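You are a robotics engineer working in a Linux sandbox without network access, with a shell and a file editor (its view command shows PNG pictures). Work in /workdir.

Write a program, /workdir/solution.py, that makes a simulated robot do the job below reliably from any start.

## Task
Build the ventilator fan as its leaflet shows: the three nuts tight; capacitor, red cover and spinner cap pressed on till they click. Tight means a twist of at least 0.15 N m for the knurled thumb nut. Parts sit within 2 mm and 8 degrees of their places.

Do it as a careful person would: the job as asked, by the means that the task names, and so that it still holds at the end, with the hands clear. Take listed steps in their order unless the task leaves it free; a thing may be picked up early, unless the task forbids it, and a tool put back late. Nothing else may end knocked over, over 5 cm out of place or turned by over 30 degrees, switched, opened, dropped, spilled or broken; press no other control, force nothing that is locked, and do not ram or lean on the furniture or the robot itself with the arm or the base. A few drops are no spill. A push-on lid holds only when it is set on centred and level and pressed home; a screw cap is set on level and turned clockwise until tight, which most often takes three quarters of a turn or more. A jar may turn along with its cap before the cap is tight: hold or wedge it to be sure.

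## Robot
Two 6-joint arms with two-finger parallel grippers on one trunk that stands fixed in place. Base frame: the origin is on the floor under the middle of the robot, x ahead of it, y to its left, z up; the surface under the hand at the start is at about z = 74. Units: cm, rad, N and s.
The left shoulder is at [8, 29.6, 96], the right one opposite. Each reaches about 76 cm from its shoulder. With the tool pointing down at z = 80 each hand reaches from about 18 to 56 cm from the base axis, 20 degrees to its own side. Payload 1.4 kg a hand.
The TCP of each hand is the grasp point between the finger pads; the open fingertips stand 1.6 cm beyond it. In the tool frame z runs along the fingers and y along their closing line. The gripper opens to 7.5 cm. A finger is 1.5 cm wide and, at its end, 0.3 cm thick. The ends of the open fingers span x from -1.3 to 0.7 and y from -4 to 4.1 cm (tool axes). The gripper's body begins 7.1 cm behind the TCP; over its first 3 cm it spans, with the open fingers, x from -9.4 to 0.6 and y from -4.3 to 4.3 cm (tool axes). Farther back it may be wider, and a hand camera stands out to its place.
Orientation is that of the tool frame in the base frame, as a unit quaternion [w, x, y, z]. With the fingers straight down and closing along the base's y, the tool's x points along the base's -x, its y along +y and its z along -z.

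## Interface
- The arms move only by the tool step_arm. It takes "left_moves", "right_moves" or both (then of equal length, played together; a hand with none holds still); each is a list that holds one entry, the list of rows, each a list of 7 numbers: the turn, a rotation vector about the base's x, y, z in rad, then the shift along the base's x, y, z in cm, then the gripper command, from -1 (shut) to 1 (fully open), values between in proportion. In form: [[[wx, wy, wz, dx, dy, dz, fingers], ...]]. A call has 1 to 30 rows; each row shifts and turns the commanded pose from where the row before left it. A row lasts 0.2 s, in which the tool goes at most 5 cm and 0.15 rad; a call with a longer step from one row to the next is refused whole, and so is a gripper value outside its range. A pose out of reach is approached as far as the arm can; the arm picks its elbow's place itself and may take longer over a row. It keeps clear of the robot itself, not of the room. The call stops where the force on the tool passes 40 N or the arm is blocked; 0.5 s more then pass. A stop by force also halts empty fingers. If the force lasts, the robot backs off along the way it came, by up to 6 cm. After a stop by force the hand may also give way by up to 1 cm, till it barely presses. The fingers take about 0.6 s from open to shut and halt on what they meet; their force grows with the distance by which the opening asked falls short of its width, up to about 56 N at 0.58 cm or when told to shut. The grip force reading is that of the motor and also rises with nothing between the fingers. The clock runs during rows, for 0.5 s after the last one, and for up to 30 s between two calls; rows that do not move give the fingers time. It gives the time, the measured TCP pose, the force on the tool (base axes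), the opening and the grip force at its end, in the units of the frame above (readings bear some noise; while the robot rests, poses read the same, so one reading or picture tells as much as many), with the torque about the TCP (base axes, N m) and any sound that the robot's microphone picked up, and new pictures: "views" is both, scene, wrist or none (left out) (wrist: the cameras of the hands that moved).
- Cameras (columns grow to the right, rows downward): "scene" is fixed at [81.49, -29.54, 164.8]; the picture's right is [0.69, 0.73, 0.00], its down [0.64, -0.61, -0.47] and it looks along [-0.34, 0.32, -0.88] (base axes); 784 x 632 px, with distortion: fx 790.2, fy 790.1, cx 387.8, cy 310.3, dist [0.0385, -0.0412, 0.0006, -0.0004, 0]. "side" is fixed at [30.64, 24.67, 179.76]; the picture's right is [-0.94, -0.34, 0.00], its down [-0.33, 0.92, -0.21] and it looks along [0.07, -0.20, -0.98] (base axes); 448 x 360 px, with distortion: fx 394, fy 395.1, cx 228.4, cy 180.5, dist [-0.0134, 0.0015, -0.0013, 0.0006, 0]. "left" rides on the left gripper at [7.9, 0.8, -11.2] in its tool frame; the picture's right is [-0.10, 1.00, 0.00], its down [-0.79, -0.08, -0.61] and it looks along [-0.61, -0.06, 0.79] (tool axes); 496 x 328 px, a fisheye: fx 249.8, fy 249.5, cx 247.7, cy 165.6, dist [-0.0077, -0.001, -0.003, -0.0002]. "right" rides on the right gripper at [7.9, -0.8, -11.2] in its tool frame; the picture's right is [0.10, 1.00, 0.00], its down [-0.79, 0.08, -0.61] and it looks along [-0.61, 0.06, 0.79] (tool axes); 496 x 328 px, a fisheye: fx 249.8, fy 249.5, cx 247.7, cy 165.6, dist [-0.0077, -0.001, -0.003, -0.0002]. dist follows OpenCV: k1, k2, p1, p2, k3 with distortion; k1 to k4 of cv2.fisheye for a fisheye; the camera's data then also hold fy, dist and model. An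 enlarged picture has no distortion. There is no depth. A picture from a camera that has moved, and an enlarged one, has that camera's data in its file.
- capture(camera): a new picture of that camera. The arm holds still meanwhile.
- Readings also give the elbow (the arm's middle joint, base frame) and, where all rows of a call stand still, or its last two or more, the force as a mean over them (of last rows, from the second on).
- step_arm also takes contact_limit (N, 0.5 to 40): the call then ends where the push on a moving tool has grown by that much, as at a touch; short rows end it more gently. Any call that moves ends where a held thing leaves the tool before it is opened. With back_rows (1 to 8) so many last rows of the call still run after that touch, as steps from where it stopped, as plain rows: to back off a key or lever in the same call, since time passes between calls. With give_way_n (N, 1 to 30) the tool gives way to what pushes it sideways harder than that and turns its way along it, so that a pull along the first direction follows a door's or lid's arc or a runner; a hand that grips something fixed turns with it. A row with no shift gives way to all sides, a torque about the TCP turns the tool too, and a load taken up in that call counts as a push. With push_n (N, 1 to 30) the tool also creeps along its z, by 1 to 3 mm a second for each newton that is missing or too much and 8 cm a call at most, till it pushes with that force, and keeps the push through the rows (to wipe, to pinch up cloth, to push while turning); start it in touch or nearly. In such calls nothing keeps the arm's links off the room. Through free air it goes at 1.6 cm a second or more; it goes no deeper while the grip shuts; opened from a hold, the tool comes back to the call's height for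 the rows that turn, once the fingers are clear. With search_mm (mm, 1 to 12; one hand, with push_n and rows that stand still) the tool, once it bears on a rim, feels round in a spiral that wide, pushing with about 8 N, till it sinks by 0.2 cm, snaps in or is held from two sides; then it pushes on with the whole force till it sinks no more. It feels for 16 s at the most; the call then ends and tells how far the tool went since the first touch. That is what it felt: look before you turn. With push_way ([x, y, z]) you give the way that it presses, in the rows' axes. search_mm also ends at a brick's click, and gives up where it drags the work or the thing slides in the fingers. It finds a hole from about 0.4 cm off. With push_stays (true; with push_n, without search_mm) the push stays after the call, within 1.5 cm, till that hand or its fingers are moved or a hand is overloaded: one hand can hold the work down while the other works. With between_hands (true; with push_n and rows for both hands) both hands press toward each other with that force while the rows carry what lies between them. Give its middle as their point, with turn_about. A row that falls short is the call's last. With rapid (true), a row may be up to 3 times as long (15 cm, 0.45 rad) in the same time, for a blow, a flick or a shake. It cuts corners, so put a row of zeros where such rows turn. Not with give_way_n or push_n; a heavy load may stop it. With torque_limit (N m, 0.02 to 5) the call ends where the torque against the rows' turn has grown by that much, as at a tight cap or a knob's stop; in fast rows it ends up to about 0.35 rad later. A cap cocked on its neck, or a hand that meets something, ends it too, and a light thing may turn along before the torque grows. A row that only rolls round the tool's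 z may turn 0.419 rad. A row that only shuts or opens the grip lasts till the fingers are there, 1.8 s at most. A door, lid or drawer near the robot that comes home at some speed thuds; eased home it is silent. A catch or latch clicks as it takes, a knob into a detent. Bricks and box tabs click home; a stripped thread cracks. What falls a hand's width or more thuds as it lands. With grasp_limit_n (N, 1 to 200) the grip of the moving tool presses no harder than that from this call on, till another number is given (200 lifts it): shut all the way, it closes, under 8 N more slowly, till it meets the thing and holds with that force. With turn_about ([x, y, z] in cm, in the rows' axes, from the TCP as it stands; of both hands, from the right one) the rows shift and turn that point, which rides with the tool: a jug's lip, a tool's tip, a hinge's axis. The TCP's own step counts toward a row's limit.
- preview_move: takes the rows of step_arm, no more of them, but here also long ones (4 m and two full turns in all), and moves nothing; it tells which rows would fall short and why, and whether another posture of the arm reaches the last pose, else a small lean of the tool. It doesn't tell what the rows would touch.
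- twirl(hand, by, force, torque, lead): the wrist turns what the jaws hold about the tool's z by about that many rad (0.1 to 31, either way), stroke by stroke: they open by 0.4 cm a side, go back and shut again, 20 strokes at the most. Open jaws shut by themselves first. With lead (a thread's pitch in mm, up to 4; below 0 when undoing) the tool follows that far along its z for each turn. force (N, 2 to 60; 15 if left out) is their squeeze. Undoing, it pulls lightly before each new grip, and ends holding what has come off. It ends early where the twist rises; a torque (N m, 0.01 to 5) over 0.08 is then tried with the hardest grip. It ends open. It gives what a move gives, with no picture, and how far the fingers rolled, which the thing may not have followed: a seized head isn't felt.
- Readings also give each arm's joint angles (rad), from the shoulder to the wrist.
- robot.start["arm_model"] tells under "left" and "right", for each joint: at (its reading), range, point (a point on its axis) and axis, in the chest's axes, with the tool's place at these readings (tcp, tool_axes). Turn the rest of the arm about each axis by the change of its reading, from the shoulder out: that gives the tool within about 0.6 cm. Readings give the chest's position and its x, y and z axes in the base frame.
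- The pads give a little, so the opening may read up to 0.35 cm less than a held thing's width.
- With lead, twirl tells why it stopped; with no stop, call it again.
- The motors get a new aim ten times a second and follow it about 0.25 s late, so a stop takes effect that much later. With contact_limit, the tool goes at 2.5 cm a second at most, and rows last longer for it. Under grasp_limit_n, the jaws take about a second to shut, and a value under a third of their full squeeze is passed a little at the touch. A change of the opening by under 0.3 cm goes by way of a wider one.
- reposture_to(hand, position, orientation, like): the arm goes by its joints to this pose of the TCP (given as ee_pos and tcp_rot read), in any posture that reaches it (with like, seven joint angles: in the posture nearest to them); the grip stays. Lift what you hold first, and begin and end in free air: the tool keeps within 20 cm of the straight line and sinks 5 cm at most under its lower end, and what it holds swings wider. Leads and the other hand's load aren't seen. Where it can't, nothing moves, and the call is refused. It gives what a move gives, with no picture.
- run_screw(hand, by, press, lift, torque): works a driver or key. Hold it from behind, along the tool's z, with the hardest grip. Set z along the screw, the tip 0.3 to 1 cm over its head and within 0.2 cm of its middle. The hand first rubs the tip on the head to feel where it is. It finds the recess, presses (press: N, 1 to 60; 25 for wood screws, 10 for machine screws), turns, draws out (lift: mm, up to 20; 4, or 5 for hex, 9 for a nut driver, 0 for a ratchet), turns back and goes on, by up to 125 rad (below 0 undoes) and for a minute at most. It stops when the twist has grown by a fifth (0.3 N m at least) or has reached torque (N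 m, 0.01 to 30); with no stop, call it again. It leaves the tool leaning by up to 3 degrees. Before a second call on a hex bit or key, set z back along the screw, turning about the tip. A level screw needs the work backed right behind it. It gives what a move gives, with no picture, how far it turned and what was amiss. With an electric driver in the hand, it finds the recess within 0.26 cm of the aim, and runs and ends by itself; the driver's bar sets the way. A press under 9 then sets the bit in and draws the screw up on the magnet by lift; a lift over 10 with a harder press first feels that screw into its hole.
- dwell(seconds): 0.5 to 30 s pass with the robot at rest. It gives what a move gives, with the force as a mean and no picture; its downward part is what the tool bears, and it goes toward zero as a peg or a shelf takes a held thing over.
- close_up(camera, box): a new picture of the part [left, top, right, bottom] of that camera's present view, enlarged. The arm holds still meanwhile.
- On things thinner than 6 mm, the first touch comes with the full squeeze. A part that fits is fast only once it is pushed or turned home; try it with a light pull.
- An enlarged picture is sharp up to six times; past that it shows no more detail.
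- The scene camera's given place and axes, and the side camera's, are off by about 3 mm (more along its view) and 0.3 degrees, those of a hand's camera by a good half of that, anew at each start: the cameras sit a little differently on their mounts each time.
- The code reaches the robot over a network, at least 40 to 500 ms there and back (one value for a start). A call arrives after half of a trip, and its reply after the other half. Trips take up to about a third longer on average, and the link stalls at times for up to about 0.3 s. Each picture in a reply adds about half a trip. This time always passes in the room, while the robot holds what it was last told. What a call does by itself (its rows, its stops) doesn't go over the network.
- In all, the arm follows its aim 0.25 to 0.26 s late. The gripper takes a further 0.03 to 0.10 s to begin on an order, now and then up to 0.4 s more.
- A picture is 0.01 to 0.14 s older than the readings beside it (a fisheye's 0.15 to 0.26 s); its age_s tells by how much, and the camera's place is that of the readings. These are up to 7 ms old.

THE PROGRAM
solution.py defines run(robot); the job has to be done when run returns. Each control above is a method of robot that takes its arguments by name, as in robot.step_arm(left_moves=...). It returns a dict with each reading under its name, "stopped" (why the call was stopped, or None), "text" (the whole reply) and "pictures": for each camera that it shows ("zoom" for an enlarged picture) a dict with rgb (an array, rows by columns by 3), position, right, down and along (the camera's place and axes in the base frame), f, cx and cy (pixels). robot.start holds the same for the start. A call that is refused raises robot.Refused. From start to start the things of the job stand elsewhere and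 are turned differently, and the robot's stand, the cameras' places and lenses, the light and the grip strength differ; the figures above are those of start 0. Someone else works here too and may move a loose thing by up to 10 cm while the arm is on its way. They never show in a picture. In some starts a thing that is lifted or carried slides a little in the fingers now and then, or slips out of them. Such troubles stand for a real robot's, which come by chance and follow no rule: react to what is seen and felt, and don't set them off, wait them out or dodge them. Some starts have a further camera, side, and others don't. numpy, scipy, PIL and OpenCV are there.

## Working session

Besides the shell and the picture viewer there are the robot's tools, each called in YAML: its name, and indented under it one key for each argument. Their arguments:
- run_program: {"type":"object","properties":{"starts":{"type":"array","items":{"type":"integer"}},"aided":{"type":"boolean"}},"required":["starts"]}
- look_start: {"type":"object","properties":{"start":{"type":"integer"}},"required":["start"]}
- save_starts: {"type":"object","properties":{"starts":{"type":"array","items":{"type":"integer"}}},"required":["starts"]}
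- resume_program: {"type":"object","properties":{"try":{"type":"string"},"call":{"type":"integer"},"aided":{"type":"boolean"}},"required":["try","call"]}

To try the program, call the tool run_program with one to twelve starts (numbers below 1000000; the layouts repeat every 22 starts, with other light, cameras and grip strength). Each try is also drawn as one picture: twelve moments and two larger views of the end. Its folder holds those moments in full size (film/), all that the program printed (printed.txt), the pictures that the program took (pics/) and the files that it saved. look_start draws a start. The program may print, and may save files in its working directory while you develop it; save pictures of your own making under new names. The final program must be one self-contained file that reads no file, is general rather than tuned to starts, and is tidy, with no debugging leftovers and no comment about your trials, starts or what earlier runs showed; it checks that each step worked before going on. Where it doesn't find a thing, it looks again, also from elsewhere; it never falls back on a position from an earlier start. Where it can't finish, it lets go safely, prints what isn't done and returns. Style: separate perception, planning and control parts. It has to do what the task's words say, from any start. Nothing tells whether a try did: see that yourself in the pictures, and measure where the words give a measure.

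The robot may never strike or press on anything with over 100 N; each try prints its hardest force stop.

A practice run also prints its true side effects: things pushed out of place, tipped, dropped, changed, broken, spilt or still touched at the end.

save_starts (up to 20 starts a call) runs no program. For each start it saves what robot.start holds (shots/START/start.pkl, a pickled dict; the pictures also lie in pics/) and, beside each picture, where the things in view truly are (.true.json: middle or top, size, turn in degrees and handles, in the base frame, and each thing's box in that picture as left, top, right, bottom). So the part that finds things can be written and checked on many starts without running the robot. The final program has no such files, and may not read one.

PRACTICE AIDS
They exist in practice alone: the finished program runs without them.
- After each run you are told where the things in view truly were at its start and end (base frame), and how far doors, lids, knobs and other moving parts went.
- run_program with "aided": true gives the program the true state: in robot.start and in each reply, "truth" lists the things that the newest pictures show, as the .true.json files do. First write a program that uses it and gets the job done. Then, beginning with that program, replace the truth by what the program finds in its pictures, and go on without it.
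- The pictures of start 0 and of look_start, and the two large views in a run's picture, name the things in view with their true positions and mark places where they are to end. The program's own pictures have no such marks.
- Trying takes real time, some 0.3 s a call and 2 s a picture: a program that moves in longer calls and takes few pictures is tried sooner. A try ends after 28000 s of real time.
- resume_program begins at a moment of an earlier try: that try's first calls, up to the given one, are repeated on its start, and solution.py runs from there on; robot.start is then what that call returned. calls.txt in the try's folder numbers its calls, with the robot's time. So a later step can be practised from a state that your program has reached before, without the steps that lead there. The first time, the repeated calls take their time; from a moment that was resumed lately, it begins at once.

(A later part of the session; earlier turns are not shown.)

```bash
cd /workdir && cat src/j_job*
```

```text
# ======================================================================================
# Control: looking, taking and putting down
# ======================================================================================

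class Bench:
    """Both arms at the table."""

    def __init__(self, robot):
        self.link = Link(robot)
        self.arms = [Arm(self.link, side) for side in SIDES]
        self.room = Room()

    def fold(self, arm, posture):
        if np.abs(arm.q - posture).max() > 0.1:
            arm.follow(route(self.room, arm, posture))

    def park(self, *arms):
        for arm in arms:
            self.fold(arm, arm.parked)

    def scene(self):
        """The scene camera's view, with the arms out of its way."""
        for arm in sorted(self.arms, key=lambda arm: arm.tool[2, 3]):
            self.fold(arm, arm.out_of_view)
        return self.link.scene()

    def travel(self, arm, tool, opening=None):
        """Brings a hand to a pose, and its empty fingers to an opening as soon as they have room for that."""
        self.park(*(other for other in self.arms if other is not arm))
        if opening is not None:
            if abs(opening - arm.opening) > 0.3 and (q := room_to_open(self.room, arm, opening)) is not None:
                arm.follow(route(self.room, arm, q))
            arm.asked = opening
        arm.follow(route(self.room, arm, arm.joints_for(tool)))

    def calibrate(self, arm):
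        """Before an arm's first work, its camera looks at the frame from several sides."""
        if arm.calibrated:
            return
        frame, seen = self.room.frame, 0
        for swerve, tilt, distance in ((0, 0.1, 32), (1.1, 0, 28), (-1.1, 0, 28), (0, 0.6, 30)):
            if (tool := viewpoint(self.room, arm, frame.at[:3, 3], distance, swerve, tilt)) is not None:
                self.travel(arm, tool)
                frame.error = 0.15
                seen += self.look_at(arm, frame, again=seen > 0)
        if seen < 2:
            raise FrameLost("the hand does not see the frame")
        arm.calibrated = True

    def in_view(self, arm, *besides):
        if arm.load:
            arm.load.at = arm.load_pose
        return [thing for thing in self.room.without(*besides) if norm(thing.middle - arm.tool[:3, 3]) < 30]

    def look_at(self, arm, thing, least=0.22, again=False):
        """Corrects a thing's pose from a hand's picture. It tells whether the thing is there."""
        shot = arm.picture_of(thing.outline(), 0.8 + 2 * thing.error + (thing.rival is not None))
        return locate(arm.calibration, shot, thing, arm.opening, self.in_view(arm, thing), least, again)

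    def look_at_frame(self, arm):
        for error in (self.room.frame.error, 1.0):
            self.room.frame.error = error
            if self.look_at(arm, self.room.frame):
                return
        raise FrameLost("the frame is not where it was")

    def sight(self, arm, thing, spread):
        shot = arm.picture_of(thing.outline(), 0.8)
        return sight(arm.calibration, shot, thing, spread, arm.opening, self.in_view(arm, thing))

    def look_at_part(self, arm, part):
        shot = arm.picture_of(part.outline(), 0.8)
        return misfit_of(arm.calibration, shot, part, arm.opening, self.in_view(arm, part))

    def look_at_load(self, arm):
        others = self.in_view(arm, arm.load)
        shot = arm.picture_of(arm.load.outline(), 0.8)
        hold = locate_held(arm.calibration, shot, arm.load, arm.hold, arm.grip.hold[:3, 3], arm.opening, others)
        if hold is None:
            raise Setback(f"the {arm.load.kind.name} does not lie right in the fingers")
        arm.hold = hold

    def survey(self):
        """Looks for missing things with the scene camera."""
        view = self.scene()
        for frame in self.room.of_kind(FRAME):
            if (seen := frame_in_scene(view, frame, 1.0)) is not None:
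                view.at = shifted(view.at, (frame.at[:3, 3] - seen[:3, 3]) * [1, 1, 0])
        Finder(view, self.room).find_missing()

    def nearest_arm(self, point):
        return min(self.arms, key=lambda arm: norm(point - arm.linkage.base))

    def hover(self, point, distance, swerve=0.0, arm=None):
        """Brings a hand to where its camera sees a point, and gives that arm."""
        arm = arm or self.nearest_arm(point)
        if (tool := viewpoint(self.room, arm, point, distance, swerve, 0.25)) is not None:
            self.travel(arm, tool, WIDEST)
        return arm

    def search(self, arm, point, radius, kinds):
        """Looks for missing things round a point with a hand's camera, and gives those that a closer look bears out."""
        picture, q = arm.picture_of(point + radius * np.array([EX, -EX, EY, -EY]), 0)
        tool, known = arm.calibration.tool(q), list(self.room.things)
        view = View(picture, tool @ arm.calibration.lens())
        Finder(view, self.room, gripper_body(tool, arm.opening)).find_missing(kinds)
        for thing in self.room.without(*known):
            if not self.look_at(arm, thing, 0.3):
                self.room.things.remove(thing)
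        return self.room.without(*known)

    def sweep(self, kinds):
        """Searches the whole table with the hands' cameras till nothing of these kinds is missing."""
        for point in self.room.search_points():
            self.clear_doubts(kinds)
            if not set(kinds) & set(self.room.missing()):
                return
            self.search(self.hover(point, 28), point, 12, kinds)
        self.clear_doubts(kinds)

    def find(self, kind):
        count = len(self.room.of_kind(kind))
        self.survey()
        self.clear_doubts([kind])
        if len(self.room.of_kind(kind)) == count:
            self.sweep([kind])
        if len(self.room.of_kind(kind)) == count:
            self.room.ruled_out.clear()
            raise Setback(f"the {kind.name} is not to be found")

    def clear_doubts(self, kinds):
        for _ in range(2):
            for thing in self.room.loose():
                if thing.doubtful and thing.kind in kinds:
                    self.reconsider(thing)

    def reconsider(self, thing):
        """Looks afresh, from near by, where a thing was thought to be. It may lie otherwise, or be gone."""
        thing.doubtful, thing.error = False, 0.6
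        for look in range(2):
            arm = self.hover(thing.middle, 22, self.swerve_for(thing) + 0.9 * look)
            self.room.things.remove(thing)
            for board in self.room.of_kind(BOARD):
                if abs(footprint_distance(board, thing.middle[None])) < thing.kind.radius + 2:
                    self.look_at(arm, board)
            found = self.search(arm, thing.middle, 3 + thing.kind.radius + thing.kind.height / 2, [thing.kind])
            if not found and thing.misses < 3 and self.look_at(arm, thing, 0.3):
                found = [thing]
                self.room.things.append(thing)
            for other in found or self.search(arm, thing.middle, 13, [thing.kind]):
                moved = norm(other.middle - thing.middle) > 1.5
                other.doubtful, other.misses = moved and other.doubtful, 0 if moved else thing.misses
                return
            self.room.things.append(thing)
        self.room.things.remove(thing)
        self.room.ruled_out.append(thing)
        self.room.last_missed = thing.middle

    def swerve_for(self, thing):
        """A thing that lies on its side is best seen from one of its ends."""
        way, axis = thing.middle - self.nearest_arm(thing.middle).linkage.base, thing.at[:3, 2]
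        swerve = wrap(np.arctan2(axis[1], axis[0]) - np.arctan2(way[1], way[0]), np.pi)
        return np.clip(swerve, -1, 1) if thing.kind is FUSE and abs(axis[2]) < 0.5 else 0.0

    def missed(self, thing, why):
        thing.misses += 1
        return Setback(why)

    def aim_at(self, errand):
        """Brings the hand near a thing, and looks at it and its neighbours till the grip is certain."""
        arm, thing = errand.arm, errand.thing
        for _ in range(3):
            grip = errand.grip
            self.travel(arm, grip.lookout, grip.opening)
            for other in self.room.without(thing, *self.room.of_kind(LEAFLET)):
                if hand_clearance(self.room, grip.tool, grip.opening, [other])[0] < 0.3 + other.error:
                    self.look_at(arm, other)
            if not self.look_at(arm, thing):
                thing.doubtful = True
                raise self.missed(thing, f"the {thing.kind.name} is not where it was")
            if not errand.plan(arm.tool).grip:
                break
            if norm(offset_between(arm.tool, errand.grip.lookout) * [1, 1, 0.5, 5, 5, 5]) < 2.5:
                return
        raise self.missed(thing, f"no good grip on the {thing.kind.name}")

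    def reach_in(self, errand):
        """Brings the fingers to a grip. Where they only just clear the ground, they go on till they touch it."""
        self.aim_at(errand)
        arm, thing, grip = errand.arm, errand.thing, errand.grip
        arm.asked = grip.opening
        error = offset_between(arm.tool, grip.tool)
        if norm(np.cross(error[:3], grip.way)) > 0.6 or norm(error[3:]) > 0.08:
            arm.glide(grip.before(grip.back), rest=1)
        gap = gripper_body(grip.tool, grip.opening).outline()[:, 2].min() - self.room.support(thing.middle)
        goal = shifted(grip.tool, -0.15 * EZ * (gap < 0.2))
        if arm.close_in(goal, grip.way, careful=np.clip(grip.back - 1.3, 1.0, 2.2)) > 0.6:
            arm.back_to(grip.before(grip.back))
            thing.error = 0.6
            raise self.missed(thing, f"the fingers do not get to the {thing.kind.name}")

    def take(self, errand):
        """Grips a thing and lifts it."""
        self.reach_in(errand)
        arm, thing, grip, tool = errand.arm, errand.thing, errand.grip, errand.arm.tool
        arm.set_fingers(0)
        if not -0.45 - grip.slack < arm.opening - grip.width < 0.25:
            arm.set_fingers(grip.opening)
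            arm.back_to(grip.before(grip.back))
            thing.doubtful = True
            raise self.missed(thing, f"the fingers missed the {thing.kind.name}")
        arm.load, arm.hold, arm.grip = thing, inverse(grip.start) @ tool, grip
        arm.back_to(shifted(tool, (way_up(self.room, thing) + grip.lift) * EZ))
        thing.misses += 1
        if not isinstance(errand, Moving):
            self.look_at_load(arm)
        thing.misses = 0

    def rake(self, errand):
        self.reach_in(errand)
        arm, thing, grip = errand.arm, errand.thing, errand.grip
        arm.glide(shifted(grip.end, -(0.7 if grip.on_top else 0.3) * EZ), 2.5, rest=1)
        arm.back_to(shifted(grip.end, grip.back * EZ - 0.1 * grip.stroke))
        thing.at, thing.doubtful, thing.misses = shifted(thing.at, grip.stroke), True, 0

    def let_go(self, arm):
        arm.unload()
        thing, tool = arm.load, arm.tool
        thing.at, arm.load = arm.load_pose, None
        arm.set_fingers(widest_opening(self.room, tool, arm.opening, self.room.without(thing)))
        self.withdraw(arm, tool, thing)

    def withdraw(self, arm, tool, thing):
        back = max(way_out(self.room, tool, other) for other in [thing, *self.room.around(thing)])
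        arm.back_to(backed_off(tool, back))

    def put_down(self, arm, place):
        """Puts the held thing down at a place or, with none, where it was taken from."""
        thing, place = arm.load, arm.grip.start if place is None else place
        turned_over = angle_between(place[:3, 2], arm.grip.start[:3, 2]) > 0.5 and abs(place[2, 2]) > 0.9
        self.travel(arm, shifted(place @ arm.hold, 2 * EZ))
        with contextlib.suppress(Setback):
            self.look_at_load(arm)
        arm.close_in(shifted(place @ arm.hold, 0.4 * EZ), careful=0.5)
        arm.glide(shifted(place @ arm.hold, -0.3 * EZ), 2.0, rest=1)
        self.let_go(arm)
        thing.at = place
        fall = thing.outline()[:, 2].min() - self.room.cleared_of(thing).support(thing.middle)
        thing.at, thing.error = shifted(place, -fall * EZ), 0.3
        thing.doubtful = not self.look_at(arm, thing) or turned_over and not thing.kind.two_ended

    def shift(self, errand):
        if isinstance(errand, Raking):
            self.rake(errand)
        else:
            self.take(errand)
            self.put_down(errand.arm, errand.destination())


# ======================================================================================
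# Control: fitting a part
# ======================================================================================

PECKS = [(0, 0), (0, 0), (0.18, 0), (-0.18, 0), (0, 0.16), (0, -0.16), (0.34, 0), (-0.34, 0),
         (0.2, 0.18), (-0.2, -0.18), (0.2, -0.18), (-0.2, 0.18)]
THREAD_START, PITCH, TIGHT = 0.5, 0.08, 0.26


class Fitter:
    """One arm puts one part into its place on the frame."""

    def __init__(self, bench, arm, step, thing):
        self.bench, self.room, self.arm, self.step, self.thing = bench, bench.room, arm, step, thing
        self.place, self.aside, self.snaps = step.place, np.zeros(3), bench.link.snaps
        self.arrived, self.turns = False, 0.0

    @property
    def clicked(self):
        return self.bench.link.snaps > self.snaps

    @property
    def height(self):
        """How far the held part is over its seat."""
        return self.arm.load_pose[2, 3] - (self.room.frame.at @ self.place)[2, 3]

    @property
    def rotor(self):
        return self.room.of_kind(ROTOR)[0]

    def seat(self, height=0.0):
        """The part's pose so far over its place; near the shaft's tip it follows the shaft's lean."""
        frame = self.room.frame.at
        at = shifted(frame @ self.place, height * EZ)
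        if self.step.on_shaft:
            tip = carry(self.rotor.at, ROTOR.height * EZ)
            at = shifted(at, (tip - frame[:3, 3]) * [1, 1, 0] * np.clip((at[2, 3] - tip[2]) / 3 + 1.3, 0, 1))
        return at

    def tool_at(self, height):
        return shifted(self.seat(height), self.aside) @ self.arm.hold

    def look_at_shaft(self):
        """Finds how the rotor leans in its bearing."""
        self.rotor.at = self.room.frame.at @ pose(None, ROTOR_FOOT * EZ)
        play = 0.008 if any(part.kind is SHIELD for part in self.room.frame.fitted) else 0.025
        fit = self.bench.sight(self.arm, self.rotor, spread_of([0.03, 0.03, 0.04], play, pivot=0.7 * EZ))
        if fit.score > 0.15:
            self.rotor.at = fit.at

    def take_aim(self, gate):
        self.bench.look_at_load(self.arm)
        self.bench.look_at_frame(self.arm)
        if self.step.on_shaft and gate == self.step.gates[0]:
            self.look_at_shaft()

    def lower(self, height):
        """Lowers the held part to a height over its seat, a little at a time. It tells whether it got there."""
        level, stride = self.height, 1.0
        while level > height:
            level, stride = max(level - stride, height), 2.0
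            self.arm.glide(self.tool_at(level - 0.3), 3.0, rest=1)
            for force in (6, 9, None):
                if self.height < level + 0.22:
                    break
                if force is None:
                    return False
                self.arm.wiggle(force)
        return True

    def press_in(self):
        """Presses the held part in from its last gate. It tells whether it went in."""
        gate = self.step.gates[-1]
        self.lower(max(gate - 0.45, 0))
        for force in (14, 22, 30):
            if self.clicked or self.height > gate - 0.15 and force > 14:
                break
            self.arm.push(force, 2.4)
        return self.clicked or self.height < 0.1

    def pass_gate(self, gate, height):
        """Lowers the held part past a gate; where it lands on a rim, it tries again a little aside."""
        middle, across = self.aside, unit(self.tool_at(0)[:3, 1] * [1, 1, 0])
        for peck, (along, aside) in enumerate(PECKS):
            self.aside = middle + along * np.cross(across, EZ) + aside * across
            if peck:
                self.arm.back_to(self.tool_at(gate + 1.6))
            if peck or gate == self.step.gates[0]:
                self.take_aim(gate)
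            if self.arm.close_in(self.tool_at(gate + 0.3)) > 1.2:
                break
            if self.press_in() if self.step.clicks and gate == self.step.gates[-1] else self.lower(height):
                return
        raise Setback(f"the {self.step.kind.name} does not go in")

    def set_in(self, errand):
        """Brings the held part to its place, as far down as the fingers can take it."""
        release = errand.destination()
        if release is None:
            raise Setback(f"no way to set the {self.step.kind.name} in")
        self.place = inverse(self.room.frame.at) @ release
        short = THREAD_START - 0.05 if self.step.kind is NUT else self.place[2, 3] - self.step.place[2, 3]
        self.place[:3, 3] = self.step.place[:3, 3]
        gates = self.step.gates
        self.bench.travel(self.arm, self.tool_at(gates[0] + 2.2))
        self.arrived = True
        for gate, height in zip(gates, [gate + 0.7 for gate in gates[1:]] + [short]):
            self.pass_gate(gate, height)
        self.aside = np.zeros(3)

    def look_from_above(self, swerve=0.0):
        self.bench.hover(self.seat()[:3, 3], 18, swerve, self.arm)

    def misfit(self):
        """How far over its seat the part is seen, and its tilt; None if it is not seen there from any side."""
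        for swerve in (0.7, -0.7, None):
            self.bench.look_at_frame(self.arm)
            self.thing.at = self.seat()
            if (seen := self.bench.look_at_part(self.arm, self.thing)) or swerve is None:
                return seen
            self.look_from_above(swerve)

    def press_home(self, height, force):
        """Presses on the part's top with the fingertips."""
        arm, hold = self.arm, pose(DOWN, EZ * (self.thing.kind.height + FINGERTIP))
        places = [(0.0, at) for at in turns_of(self.seat(), 0)]
        place, _ = best_release(self.room, arm, hold, self.step.rim - 0.6, places, 4, self.room.without(self.thing))
        if place is None:
            raise Setback(f"no room to press the {self.step.kind.name} home")
        above = shifted(place @ hold, EZ * max(height + 2, self.step.gates[0] - self.thing.kind.height + 1.5))
        self.bench.travel(arm, above, self.step.rim)
        arm.close_in(shifted(place @ hold, EZ * (height + 0.2)))
        arm.push(force, 3.0)
        arm.back_to(above)

    def secure(self):
        """Presses the part home till it sits. It tells whether the part is seen in its place at all."""
        forces = (20, 28, 35) if self.step.clicks else (6, 12, 20)
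        for presses in range(len(forces) + 1):
            if (seen := self.misfit()) is None:
                return False
            height, tilt = seen
            sits = height < 0.17 + 0.06 * presses and tilt < 0.1 + 0.02 * presses
            if self.clicked or sits and (not self.step.clicks or presses == len(forces)):
                return True
            if presses < len(forces):
                self.press_home(max(height, 0), forces[presses])
        raise Setback(f"the {self.step.kind.name} does not sit right")

    @property
    def nut_height(self):
        return max(THREAD_START - PITCH * self.turns, 0)

    def regrip_nut(self, look):
        """Opens the fingers, turns the hand back and centres it on the nut again."""
        arm = self.arm
        arm.asked = NUT_OPENING
        arm.glide(self.tool_at(self.nut_height + 0.1), spin=1.6, wait=1, rest=1, rapid=True)
        if look:
            self.bench.look_at_frame(arm)
        goal = self.tool_at(self.nut_height)
        for _ in range(2):
            error = offset_between(arm.tool, goal)
            if 0.18 < max(norm(error[:2]), abs(error[2])) < 0.7:
                arm.nudge(0.8 * error, 1)
        if norm(offset_between(arm.tool, goal)[:3]) > 0.4:
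            arm.back_to(self.tool_at(3))
            arm.close_in(goal)

    def turn_nut(self, angle, gently):
        """Grips the nut and turns it clockwise. It tells whether that took a tight nut's twist."""
        arm, start = self.arm, self.arm.tool
        sinking = PITCH * angle / (2 * np.pi) + 0.4 * (self.turns < 1)
        end = turned(self.tool_at(self.nut_height - sinking), -angle * EZ, self.seat()[:3, 3])
        arm.asked = 0
        stopped = arm.glide(end, spin=0.6 if gently else 1.4, wait=1, rest=1, torque_limit=TIGHT, rapid=not gently)
        twist = arm.reading("wrist_torque")[2]
        self.turns += (wrap(yaw_of(start @ inverse(arm.tool)) - 2) + 2) / (2 * np.pi)
        if stopped:
            arm.send([np.r_[SAG * EZ, 0, 0, 0]])
        return bool(stopped) or twist > TIGHT + 0.04

    def reach_nut(self):
        """Brings the hand that can make the longer strokes to the nut. It gives the angle of a stroke."""
        hold, things = pose(DOWN, (FINGERTIP + 0.5) * EZ), self.room.without(self.thing)
        strokes = {arm: nut_stroke(self.room, arm, self.step, hold, things) for arm in self.bench.arms}
        arm = self.arm = max(strokes, key=lambda arm: strokes[arm][1] + 0.4 * (arm is self.arm))
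        start, angle = strokes[arm]
        if start is None:
            raise Setback("no room to turn the nut")
        self.place, arm.hold = inverse(self.room.frame.at) @ start, hold
        self.bench.travel(arm, self.tool_at(3), NUT_OPENING)
        self.bench.look_at_frame(arm)
        arm.close_in(self.tool_at(self.nut_height))
        return angle

    def screw_on(self):
        """Turns the nut down its stud stroke by stroke till it is tight. It tells whether the nut is there at all."""
        angle, stalls = self.reach_nut(), 0
        for stroke in range(90):
            self.thing.at = self.seat(self.nut_height)
            gently = self.nut_height < 0.06 or stalls > 0
            if stroke:
                self.regrip_nut(stroke % 3 == 1 or gently)
            stalls = stalls + 1 if self.turn_nut(min(angle, 2.0) if gently else angle, gently) else 0
            there = abs(self.arm.opening - 2.1) < 0.25
            if not there or stalls == 2 or self.turns > 11:
                break
        tool = self.arm.tool
        self.arm.set_fingers(NUT_OPENING)
        self.bench.withdraw(self.arm, tool, self.thing)
        if there and stalls < 2:
            raise Setback("the nut does not get tight")
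        return there

    def finish(self):
        """Makes the part fast and leaves it. It tells whether the part is seen or felt in its place."""
        if self.arm.load:
            self.bench.let_go(self.arm)
        elif self.step.kind is not NUT:
            self.look_from_above()
        return self.screw_on() if self.step.kind is NUT else self.secure()


# ======================================================================================
# Control: the job
# ======================================================================================

class Job(Bench):
    def __init__(self, robot):
        super().__init__(robot)
        self.steps, self.setback = leaflet(), None

    @property
    def undone(self):
        return [step for step in self.steps if not step.done]

    def prepare(self):
        """Finds all things."""
        if {FRAME, BOARD} & set(self.room.missing()):
            self.survey()
        self.sweep([FRAME])
        if {FRAME, BOARD} & set(self.room.missing()):
            raise Setback("the frame or the board is not to be seen")
        for arm in self.arms:
            self.calibrate(arm)
        self.sweep(KIT)

    def site_frame(self):
        """Stands the frame where both arms work well, after clearing that place."""
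        self.clear_doubts(KIT)
        if (site := choose_site(self.room, self.arms)) is None or site is self.room.frame.at:
            return
        for thing in in_the_way(self.room, site):
            if not (errand := removal(self.room, self.arms, thing, [Thing(FRAME, site)])):
                raise Setback(f"no way to move the {thing.kind.name} aside")
            self.shift(errand)
        if not (errand := first_feasible([Siting(self.room, arm, site) for arm in self.arms])):
            raise Setback("no way to move the frame")
        self.shift(errand)

    def fetch(self, step):
        """Gets a part into a hand in a way that suits its place, and gives that errand."""
        for _ in range(9):
            self.clear_doubts([step.kind])
            if not (errand := next_errand(self.room, self.arms, step)):
                for thing in self.room.loose(step.kind):
                    self.reconsider(thing)
                errand = roundabout_errand(self.room, self.arms, step)
            if isinstance(errand, Fitting):
                self.take(errand)
                return errand
            if errand:
                self.shift(errand)
            elif step.kind in self.room.missing():
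                self.find(step.kind)
            else:
                raise Setback(f"no way to take the {step.kind.name}")
        raise Setback(f"the {step.kind.name} does not come to lie well")

    def bring(self, step):
        """Fetches a part and sets it in. One that slips out right over its place may have fallen into it."""
        errand = self.fetch(step)
        arm, fitter = errand.arm, Fitter(self, errand.arm, step, errand.thing)
        try:
            fitter.set_in(errand)
        except Setback:
            if not (arm.lost_load and fitter.arrived):
                raise
            arm.load, arm.asked, fitter.aside = None, arm.grip.opening, np.zeros(3)
            arm.back_to(fitter.tool_at(step.gates[0] + 3))
        self.room.frame.fitted.append(errand.thing)
        step.fitter = fitter

    def fit(self):
        """Does the next step. If a part for the shaft is not in place then, the one before it is checked again."""
        step = self.undone[0]
        if not step.fitter:
            self.bring(step)
        step.done = step.fitter.finish()
        if not step.done:
            part, step.fitter = step.fitter.thing, None
            self.room.frame.fitted.remove(part)
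            self.room.things.remove(part)
            self.room.last_missed = part.middle
            if step.on_shaft:
                self.steps[self.steps.index(step) - 1].done = False
            self.survey()
            raise Setback(f"the {step.kind.name} is not in its place")

    def look_over(self):
        """Makes sure that the parts which show on the finished fan are still in their places."""
        for step in self.steps:
            if step.kind in (CAPACITOR, COVER, PROPELLER):
                step.fitter.look_from_above()
                step.done = step.fitter.misfit() is not None

    def find_frame(self, lost):
        frames = self.room.of_kind(FRAME)
        if frames and frames[0].fitted:
            if lost:
                if (at := frame_in_scene(self.scene(), frames[0], 5)) is not None:
                    frames[0].move_to(at)
                    frames[0].error = 0.8
        elif not frames or lost or frames[0].doubtful and frames[0].misses:
            self.room.things = self.room.without(*frames)
            self.survey()
            self.sweep([FRAME])
            if FRAME in self.room.missing():
                raise Setback("the frame is not to be seen")

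    def recover(self, setback):
        """Gets the hands clear and empty again, and makes sure of the frame."""
        for arm in self.arms:
            if arm.lost_load:
                self.room.things.remove(arm.load)
                self.room.last_missed, arm.load = arm.tool[:3, 3], None
            if arm.tool[2, 3] < TABLE + 15 and (q := raised(arm, arm.tool, TABLE + 16)) is not None:
                arm.back_to(arm.calibration.tool(q))
            if arm.load and arm.load.kind in (FRAME, ROTOR):
                self.put_down(arm, None)
            elif arm.load:
                self.put_down(arm, Errand(self.room, arm, arm.load).destination())
        self.find_frame(isinstance(setback, FrameLost))

    def attempt(self, work, *arguments, tries=6):
        """Does a piece of work, and after a setback does it again. It tells whether it got done."""
        for _ in range(tries):
            try:
                if self.setback:
                    self.recover(self.setback)
                self.setback = None
                work(*arguments)
                return True
            except Setback as setback:
                print(f"Setback: {setback}.")
                self.setback = setback
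        return False

    def build(self):
        if self.attempt(self.prepare):
            self.attempt(self.site_frame)
            for _ in range(len(self.steps) + 4):
                if not self.undone or not self.attempt(self.fit, tries=10):
                    break
            if not self.undone:
                self.attempt(self.look_over)
        self.attempt(self.park, *self.arms)


def run(robot):
    job = Job(robot)
    job.build()
    names = ", ".join(step.kind.name for step in job.undone)
    print(f"Not done: {names}." if names else "The fan is built.")
```

```bash
cd /workdir && cat src/h_planning*| head -400
```

```text
# ======================================================================================
# Planning: the room, and clearances in it
# ======================================================================================

# In the table's axes, from the board: the wall, the next workplace, and the corners of the part with things on it.
WALL, NEIGHBOUR, SPREAD = 26.3, -71.0, np.array([(-38, -66), (30, 26.6)])


def off_stand(points):
    """How far points lie ahead of the robot's stand or beside it."""
    return np.maximum(points[..., 0] - 18.5, np.abs(points[..., 1]) - 43)


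class Room:
    """The things on the table, and finds that proved false. workplace has the table's axes and the board's place."""

    def __init__(self):
        self.things, self.ruled_out = [], []
        self.workplace, self.last_missed = upright(52, 14, TABLE), None

    @property
    def frame(self):
        return self.of_kind(FRAME)[0]

    def of_kind(self, kind):
        return [thing for thing in self.things if thing.kind is kind]

    def loose(self, kind=None):
        fixed = [part for thing in self.things for part in thing.fitted]
        return [thing for thing in self.without(*fixed)
                if thing.kind not in (BOARD, LEAFLET, FRAME) and kind in (None, thing.kind)]

    def missing(self):
        return [kind for kind in dict.fromkeys(KIT) for _ in range(KIT.count(kind) - len(self.of_kind(kind)))]

    def without(self, *things):
        return [thing for thing in self.things if thing not in things]

    def cleared_of(self, *things):
        """The room as it would be without some things."""
        room = copy.copy(self)
        room.things = self.without(*things)
        return room

    def around(self, thing):
        """The things that stand in the same column as a thing."""
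        return [other for other in self.without(thing) if norm((other.middle - thing.middle)[:2]) < 1]

    def is_ruled_out(self, thing):
        return any(other.kind is thing.kind and norm(other.middle - thing.middle) < 2 for other in self.ruled_out)

    def local(self, points):
        """Where points lie in the workplace."""
        return (points - self.workplace[:3, 3]) @ self.workplace[:3, :2]

    def holds(self, points, margin=0.0):
        """Whether points lie over the part of the table where things may be."""
        local = self.local(points)
        inside = ((local > SPREAD[0] - margin) & (local < SPREAD[1] + margin)).all(-1)
        return (inside if self.of_kind(BOARD) else norm(points[..., :2]) < 85) & (off_stand(points) > 2 - margin)

    def search_points(self):
        """Points that cover the workplace, beginning where a thing was last missed or else beside the leaflet."""
        points = carry(self.workplace, [(x, y, 0) for x in (-23, -4, 15) for y in (-55, -36, -17, 1, 18)])
        first = carry(self.workplace, (20, -4, 0)) if self.last_missed is None else self.last_missed
        return sorted(points[self.holds(points, 5)], key=lambda point: norm(point - first))

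    def support(self, place):
        """The height of the table, the board, the frame's plate or its fuse holder under a place."""
        for kind, slab in ((BOARD, BOARD.solids[0]), (FRAME, HOLDER_BLOCK), (FRAME, FRAME.solids[0])):
            for thing in self.of_kind(kind):
                if (np.abs(carry(inverse(thing.at), [*place[:2], TABLE]) - slab.middle) < slab.half)[:2].all():
                    return TABLE + slab.middle[2] + slab.half[2]
        return TABLE

    def levels(self, place, within):
        return {self.support(place + within * shift) for shift in pixel_grid([-1, -1], [1, 1], 3) @ [EX, EY]}

    def bounds_clearance(self, points):
        """How far some points stay from the workplace's sides, and from the table and the robot's stand."""
        across, height = self.local(points)[:, 1], points[:, 2] - TABLE
        return (min(WALL - across.max(), across.min() - NEIGHBOUR),
                min(height.min(), np.maximum(off_stand(points), height - 14).min()))


def clearance(body, corners, things):
    """How far a body with these corners stays from some things; exact up to about 2 cm."""
    low, high = corners.min(0) - 2, corners.max(0) + 2
    least, clouds = 2.0, []
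    for thing in things:
        size = thing.kind.radius + thing.kind.height / 2
        if (thing.middle + size > low).all() and (thing.middle - size < high).all():
            cloud = carry(thing.at, thing.kind.cloud)
            clouds.append(cloud[((cloud > low) & (cloud < high)).all(1)])
            if thing.kind.radius > 2.5:
                least = min(least, thing.distance(corners).min())
    if clouds and len(points := np.vstack(clouds)):
        least = min(least, body.distance(points).min())
    return least


def hand_clearance(room, tool, opening, things):
    """The hand's least distances from the things, from the wall and from the table."""
    hand = Body(finger_solids(round(10 * opening)) + PALM + CAMERA_MOUNT, tool)
    corners = hand.outline()
    return clearance(hand, corners, things), *room.bounds_clearance(corners)


def load_clearance(room, kind, at, things):
    corners = carry(at, kind.outline)
    return min(clearance(Body(kind.solids, at), corners, things), *room.bounds_clearance(corners))


def footprint_distance(thing, points):
    planes = ConvexHull(thing.outline()[:, :2]).equations
    return (points[:, :2] @ planes[:, :2].T + planes[:, 2]).max(1)


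def backed_off(tool, distance):
    return shifted(tool, -distance * tool[:3, 2])


def awkwardness(arm, tools):
    """A cost for how near its limits an arm comes at some poses; None if one is out of reach."""
    worst = 0.0
    for tool in tools:
        q = arm.calibration.readings(tool)
        if q is None:
            return None
        worst = max(worst, 0.25 * abs(q[5]) + 0.4 * abs(q[4] - np.pi / 2) + 2 * max(0, 0.7 - q[2])
                    + 4 * max(0, 0.1 - limit_margin(q)))
    return worst


def crowding(room, tools, opening, things, least=0.05):
    """A cost for how near the hand comes to things at some poses; None if it meets one."""
    worst = 0.0
    for tool in tools:
        from_things, from_wall, from_table = hand_clearance(room, tool, opening, things)
        if from_things < least or min(from_wall, from_table) < 0.05:
            return None
        worst = max(worst, 3 * (0.7 - from_things), 2.5 * (1.4 - from_wall))
    return worst


def cheapest(options, *stages):
    """A good option and its cost. Each stage adds a cost, or None to reject; later ones run only as needed."""
    queue = [(0.0, k, 0, 0.0, option) for k, option in enumerate(options)]
    while queue:
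        _, k, done, cost, option = heapq.heappop(queue)
        if done == len(stages):
            return option, cost
        if (extra := stages[done](option)) is not None:
            heapq.heappush(queue, (cost + extra - 0.5 * done, k, done + 1, cost + extra, option))
    return None, np.inf


def widest_opening(room, tool, width, things):
    """How far the fingers can open from a width, there and on their way out."""
    for spare in (1.6, 1.2, 0.8):
        opening = min(width + spare, WIDEST)
        if all(hand_clearance(room, backed_off(tool, back), opening, things)[0] > 0.2 for back in (0, 1.5)):
            return opening
    return min(width + 0.5, WIDEST)


def way_up(room, thing):
    """How far a thing must rise till it is off any peg or holder."""
    return next((rise for rise in (1.3, 2.2) if load_clearance(
        room, thing.kind, shifted(thing.at, (rise - 0.7) * EZ), room.without(thing)) > 0.1), 3.0)


def way_out(room, tool, thing, way=None):
    """How far the hand must back off, against its fingers or another way, till they are past a thing."""
    way = tool[:3, 2] if way is None else way
    for distance in np.arange(2.0, 12, 0.5):
        if hand_clearance(room, shifted(tool, -distance * way), 0, [thing])[0] > 1.2:
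            return distance
    return 12.0


def hidden_share(eye, thing, things):
    """How much of a thing the others hide from an eye."""
    sights = thing.middle + 0.8 * (thing.outline() - thing.middle)[::1 + len(thing.kind.outline) // 20] - eye
    near = [other for other in things if norm(other.middle - eye) < 20 + other.kind.radius]
    return np.mean(np.any([other.cast(eye, unit(sights))[0] < norm(sights) for other in near], 0))


# ======================================================================================
# Planning: grips
# ======================================================================================

LEANS = degrees(-35, 55)


class Grip:
    """A way to hold a thing: hold is the tool's pose in the thing's frame at the pose start.

    The hand comes in along way, from the distance back. Before that it looks from higher by lift.
    Where the fingers meet the thing askew, they may shut farther than its width by slack.
    """

    def __init__(self, start, hold, width, cost, slack=0.0):
        self.start, self.hold, self.width, self.cost, self.slack = start, hold, width, cost, slack
        self.tool, self.opening = start @ hold, WIDEST
        self.way, self.back, self.lift = self.tool[:3, 2], 0.0, 0.0

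    def before(self, distance):
        return shifted(self.tool, -distance * self.way)

    @property
    def lookout(self):
        return shifted(self.before(self.back), self.lift * EZ)


def closing_lines(at, width):
    """The level lines along which the fingers can close on a band, in its thing's frame, and the widths."""
    up = at[2, :3]
    if not np.isscalar(width):
        return [(sign * line, w) for line, w in zip((EX, EY), width) for sign in (1, -1) if abs(line @ up) < 0.35]
    if abs(up[2]) > 0.98:
        return [(rot([0, 0, angle])[:, 1], width) for angle in degrees(0, 350, 10)]
    return [(sign * unit(np.cross(EZ, up)), width) for sign in (1, -1)]


def reaching(room, thing, at, turn, point, depth, width):
    """The hold whose fingertips go so far past a point of a thing, or as far as the ground lets them.

    Slanting fingers end in a corner, which has to come at least level with the point.
    """
    axes = at[:3, :3] @ turn
    sine, roll, cosine = np.abs(axes[2])
    floor = min(thing.outline()[:, 2].min(), room.support(thing.middle))
    beyond = min(depth, (carry(at, point)[2] - floor - 0.12 - 0.6 * sine - (width / 2 + 1) * roll) / cosine)
    ahead = (axes[:, 2] * [1, 1, 0]) @ at[:3, :3] * (max(0, 0.75 * sine - beyond) + 0.2)
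    return pose(turn, point + ahead - turn[:, 2] * (FINGERTIP - beyond))


def band_grips(room, thing, leans):
    """Grips round a thing's axis. Their lean is the tilt that the tool has when the thing is upright."""
    starts = [thing.at] + [thing.end_for_end()] * thing.kind.two_ended
    for at, (band, low, high) in itertools.product(starts, thing.kind.bands):
        for (line, width), lean in itertools.product(closing_lines(at, band), leans):
            turn = tool_turn(np.arctan2(-line[0], line[1]), lean)
            slant = angle_between(at[:3, :3] @ turn[:, 2], -EZ)
            depth = np.clip((high - low) / 2, 0.25, 0.9)
            lowest = min(low + depth * max(0, np.cos(lean)) + 0.58 * abs(np.sin(lean)), high - 0.15)
            heights = [lowest] + [high - 0.45] * int(lean < -0.3 and high - lowest > 0.7)
            for height in heights if slant < 0.99 else []:
                hold = reaching(room, thing, at, turn, EZ * height, depth, width)
                yield Grip(at, hold, width, (abs(lean) + slant) / 2)


def plain_grips(room, thing):
    """Grips across a thing's thickest part, however it lies.

    On a round side the fingers need not close level, and on a box not quite square to its sides.
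    """
    kind, axes = thing.kind, thing.at[:3, :3]
    lying, box, point = abs(axes[2, 2]) < 0.25, kind in (FUSE, COVER), EZ * kind.patch[2]
    rolls = degrees(-30, 30, 10) if lying and not kind.period else [0.0]
    lines = [(line, roll) for line, _ in closing_lines(thing.at, kind.bands[0][0]) for roll in rolls]
    if abs(axes[2, 2]) < 0.1 and kind.height < 5.5:
        lines, point = lines + [(EZ, 0.0), (-EZ, 0.0)], kind.middle
    for (square, roll), skew, tilt in itertools.product(lines, degrees(-30, 30, 10) if box else [0.0], LEANS):
        line = rot(skew * axes[2]) @ square
        width, (x, y, _) = np.ptp(kind.outline @ line), axes @ line
        turn = rot(roll * EZ) @ axes.T @ tool_turn(np.arctan2(-x, y), tilt)
        hold = reaching(room, thing, thing.at, turn, point, 0.7, width)
        if width < WIDEST - 0.6 and (carry(hold, FINGERTIP * EZ) - point) @ turn[:, 2] > 0.15 * abs(roll):
            slack = width - np.ptp(kind.outline @ square)
            yield Grip(thing.at, hold, width, abs(tilt) + 2 * abs(roll) + 4 * abs(skew), slack)


def reach_cost(arm, near, spare, grip):
    """A cost for reaching a grip with some cm to spare; near is a tool pose to keep close to."""
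    outward = unit((grip.tool[:3, 3] - arm.linkage.base) * [1, 1, 0])
    tools = [shifted(grip.tool, way * outward) for way in {spare, -spare}]
    cost = awkwardness(arm, [*tools, shifted(grip.tool, 1.5 * EZ), grip.before(4)])
    change = 0 if near is None or cost is None else 2 * norm(offset_between(near, grip.tool)[3:])
    return None if cost is None else cost + grip.cost + change


def entry_cost(room, thing, grip):
    """A cost for getting the fingers round a thing. It chooses how far they open for that."""
    if hand_clearance(room, grip.tool, grip.width + 0.4, [thing])[0] < 0:
        return None
    way_in = [grip.before(distance) for distance in (0, 1.5, 3)]
    for spare, extra in ((1.6, 0.0), (1.0, 0.4), (0.6, 1.0)):
        grip.opening = min(grip.width + spare, WIDEST)
        cost = crowding(room, way_in, grip.opening, room.without(thing), 0.08 + 0.1 * min(thing.misses, 2))
        if cost is not None:
            return cost + extra
    return None


def lookout_cost(room, arm, thing, grip):
    """A cost for seeing a thing before the fingers go in. It chooses where the hand waits for that."""
    grip.back = way_out(room, grip.tool, thing, grip.way) + (thing.rival is not None)
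    low = TABLE + 5 - (grip.before(grip.back) @ arm.calibration.lens())[2, 3]
    for lift in np.arange(np.clip(low, 0, 2.5), 5.1, 1.25):
        grip.lift = lift
        hidden = hidden_share((grip.lookout @ arm.calibration.lens())[:3, 3], thing, room.without(thing))
        if hidden < 0.25:
            break
    cost = crowding(room, [grip.before(grip.back), grip.lookout], grip.opening, room.without(thing), 0.3)
    if cost is None or hidden > 0.6 or arm.calibration.readings(grip.lookout) is None:
        return None
    return cost + 0.3 * grip.lift + 2 * max(0, hidden - 0.25)


def best_grip(room, arm, thing, grips, onward=lambda grip: 0.0, near=None):
    """The best grip with which an arm can lift a thing, and its cost. Each miss asks for wider margins."""
    if norm((thing.middle - arm.linkage.base)[:2]) > 74:
        return None, np.inf
    return cheapest(grips, partial(reach_cost, arm, near, 0.4 * min(thing.misses, 3)), partial(entry_cost, room, thing),
                    partial(lookout_cost, room, arm, thing), onward)


# ======================================================================================
# Planning: errands, in each of which an arm brings a thing elsewhere
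# ======================================================================================

SITE = np.array([33.0, 0.0])
NUT_OPENING = 3.4


def best_release(room, arm, hold, width, places, rise, things, onward=lambda at: 0.0):
    """The best of some (cost, pose) pairs for a held thing that comes from so far above, and its cost."""
    def tools(at):
        return [shifted(at @ hold, EZ * height) for height in (0, rise, rise / 2)]

    def reach(place):
        cost = awkwardness(arm, tools(place[1])[:2] + [shifted(place[1] @ hold, -0.7 * EZ)])
        return None if cost is None else cost + place[0]

    def room_for(place):
        way_back = [backed_off(place[1] @ hold, back) for back in (2.5, 5, 7.5) if (place[1] @ hold)[2, 2] > -0.99]
        return crowding(room, tools(place[1]) + way_back, width + 0.6, things)

    best, cost = cheapest(places, reach, room_for, lambda place: onward(place[1]))
    return best and best[1], cost


def turns_of(at, period):
    return [at @ upright(0, 0, 0, angle) for angle in np.arange(0, 2 * np.pi - 0.01, period or np.radians(10))]


def free_spots(room, arm, thing, takers, keep_clear):
    """Some (cost, place) pairs on the table that have room round them and suit an arm and one of the takers."""
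    spots = np.array([(x, y, TABLE) for x in np.arange(24.5, 50, 1.5) for y in np.arange(-50, 50, 1.5)])
    spots = spots[room.holds(spots) & (np.abs(room.local(spots) - SPREAD[:, None]) > 7.2).all((0, 2)), :2]
    size = max(thing.kind.radius, thing.kind.height / 2)
    gaps = np.min([footprint_distance(other, spots) for other in [*room.without(thing), *keep_clear]], 0) - size
    reach = np.min([norm(spots - taker.linkage.base[:2]) for taker in takers], 0)
    gaps[reach > 46] = 0
    costs = (0.4 * np.maximum(5.5 - gaps, 0) + 0.25 * np.maximum(np.abs(reach - 35) - 5, 0)
             + 0.1 * np.maximum(norm(spots - arm.linkage.base[:2]) - 42, 0)
             + 0.015 * norm(spots - thing.middle[:2]) + 0.15 * np.maximum(29 - spots[:, 0], 0))
    chosen = []
    for k in np.argsort(costs):
        if gaps[k] > 1.2 and len(chosen) < 7 and all(norm(spots[k] - spot) > 5 for _, spot in chosen):
            chosen.append((costs[k], spots[k]))
    return chosen


def resting_places(kind, turn, spots):
    """The (cost, pose) pairs for a thing with some turn, and any turn about the vertical, at these spots."""
    at = pose(turn, -(turn @ kind.middle) * [1, 1, 0] - EZ * (kind.outline @ turn[2]).min())
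    return [(cost, upright(*spot, TABLE, yaw) @ at) for cost, spot in spots for yaw in degrees(0, 345, 15)]


class Errand:
    """Takes a thing to a free spot and stands it upright there, for one of the takers to go on with.

    sequel makes the errand that has to be possible from there.
    """

    rise = 1.5

    def __init__(self, room, arm, thing, takers=(), keep_clear=(), sequel=None):
        self.room, self.arm, self.thing = room, arm, thing
        self.takers, self.keep_clear, self.sequel = takers or [arm], keep_clear, sequel
        self.grip, self.cost, self.prospects = None, np.inf, {}

    def grips(self):
        return band_grips(self.room, self.thing, LEANS)

    def spots(self):
        return free_spots(self.room, self.arm, self.thing, self.takers, self.keep_clear)

    def places(self, hold):
        return resting_places(self.thing.kind, np.eye(3), self.spots)

    def onward(self, at):
        """A cost for going on from a pose; None if the sequel is not possible from there with some margin."""
        if not self.sequel:
            return 0.0
        left, room = Thing(self.thing.kind, at), self.room.cleared_of(self.thing)
```

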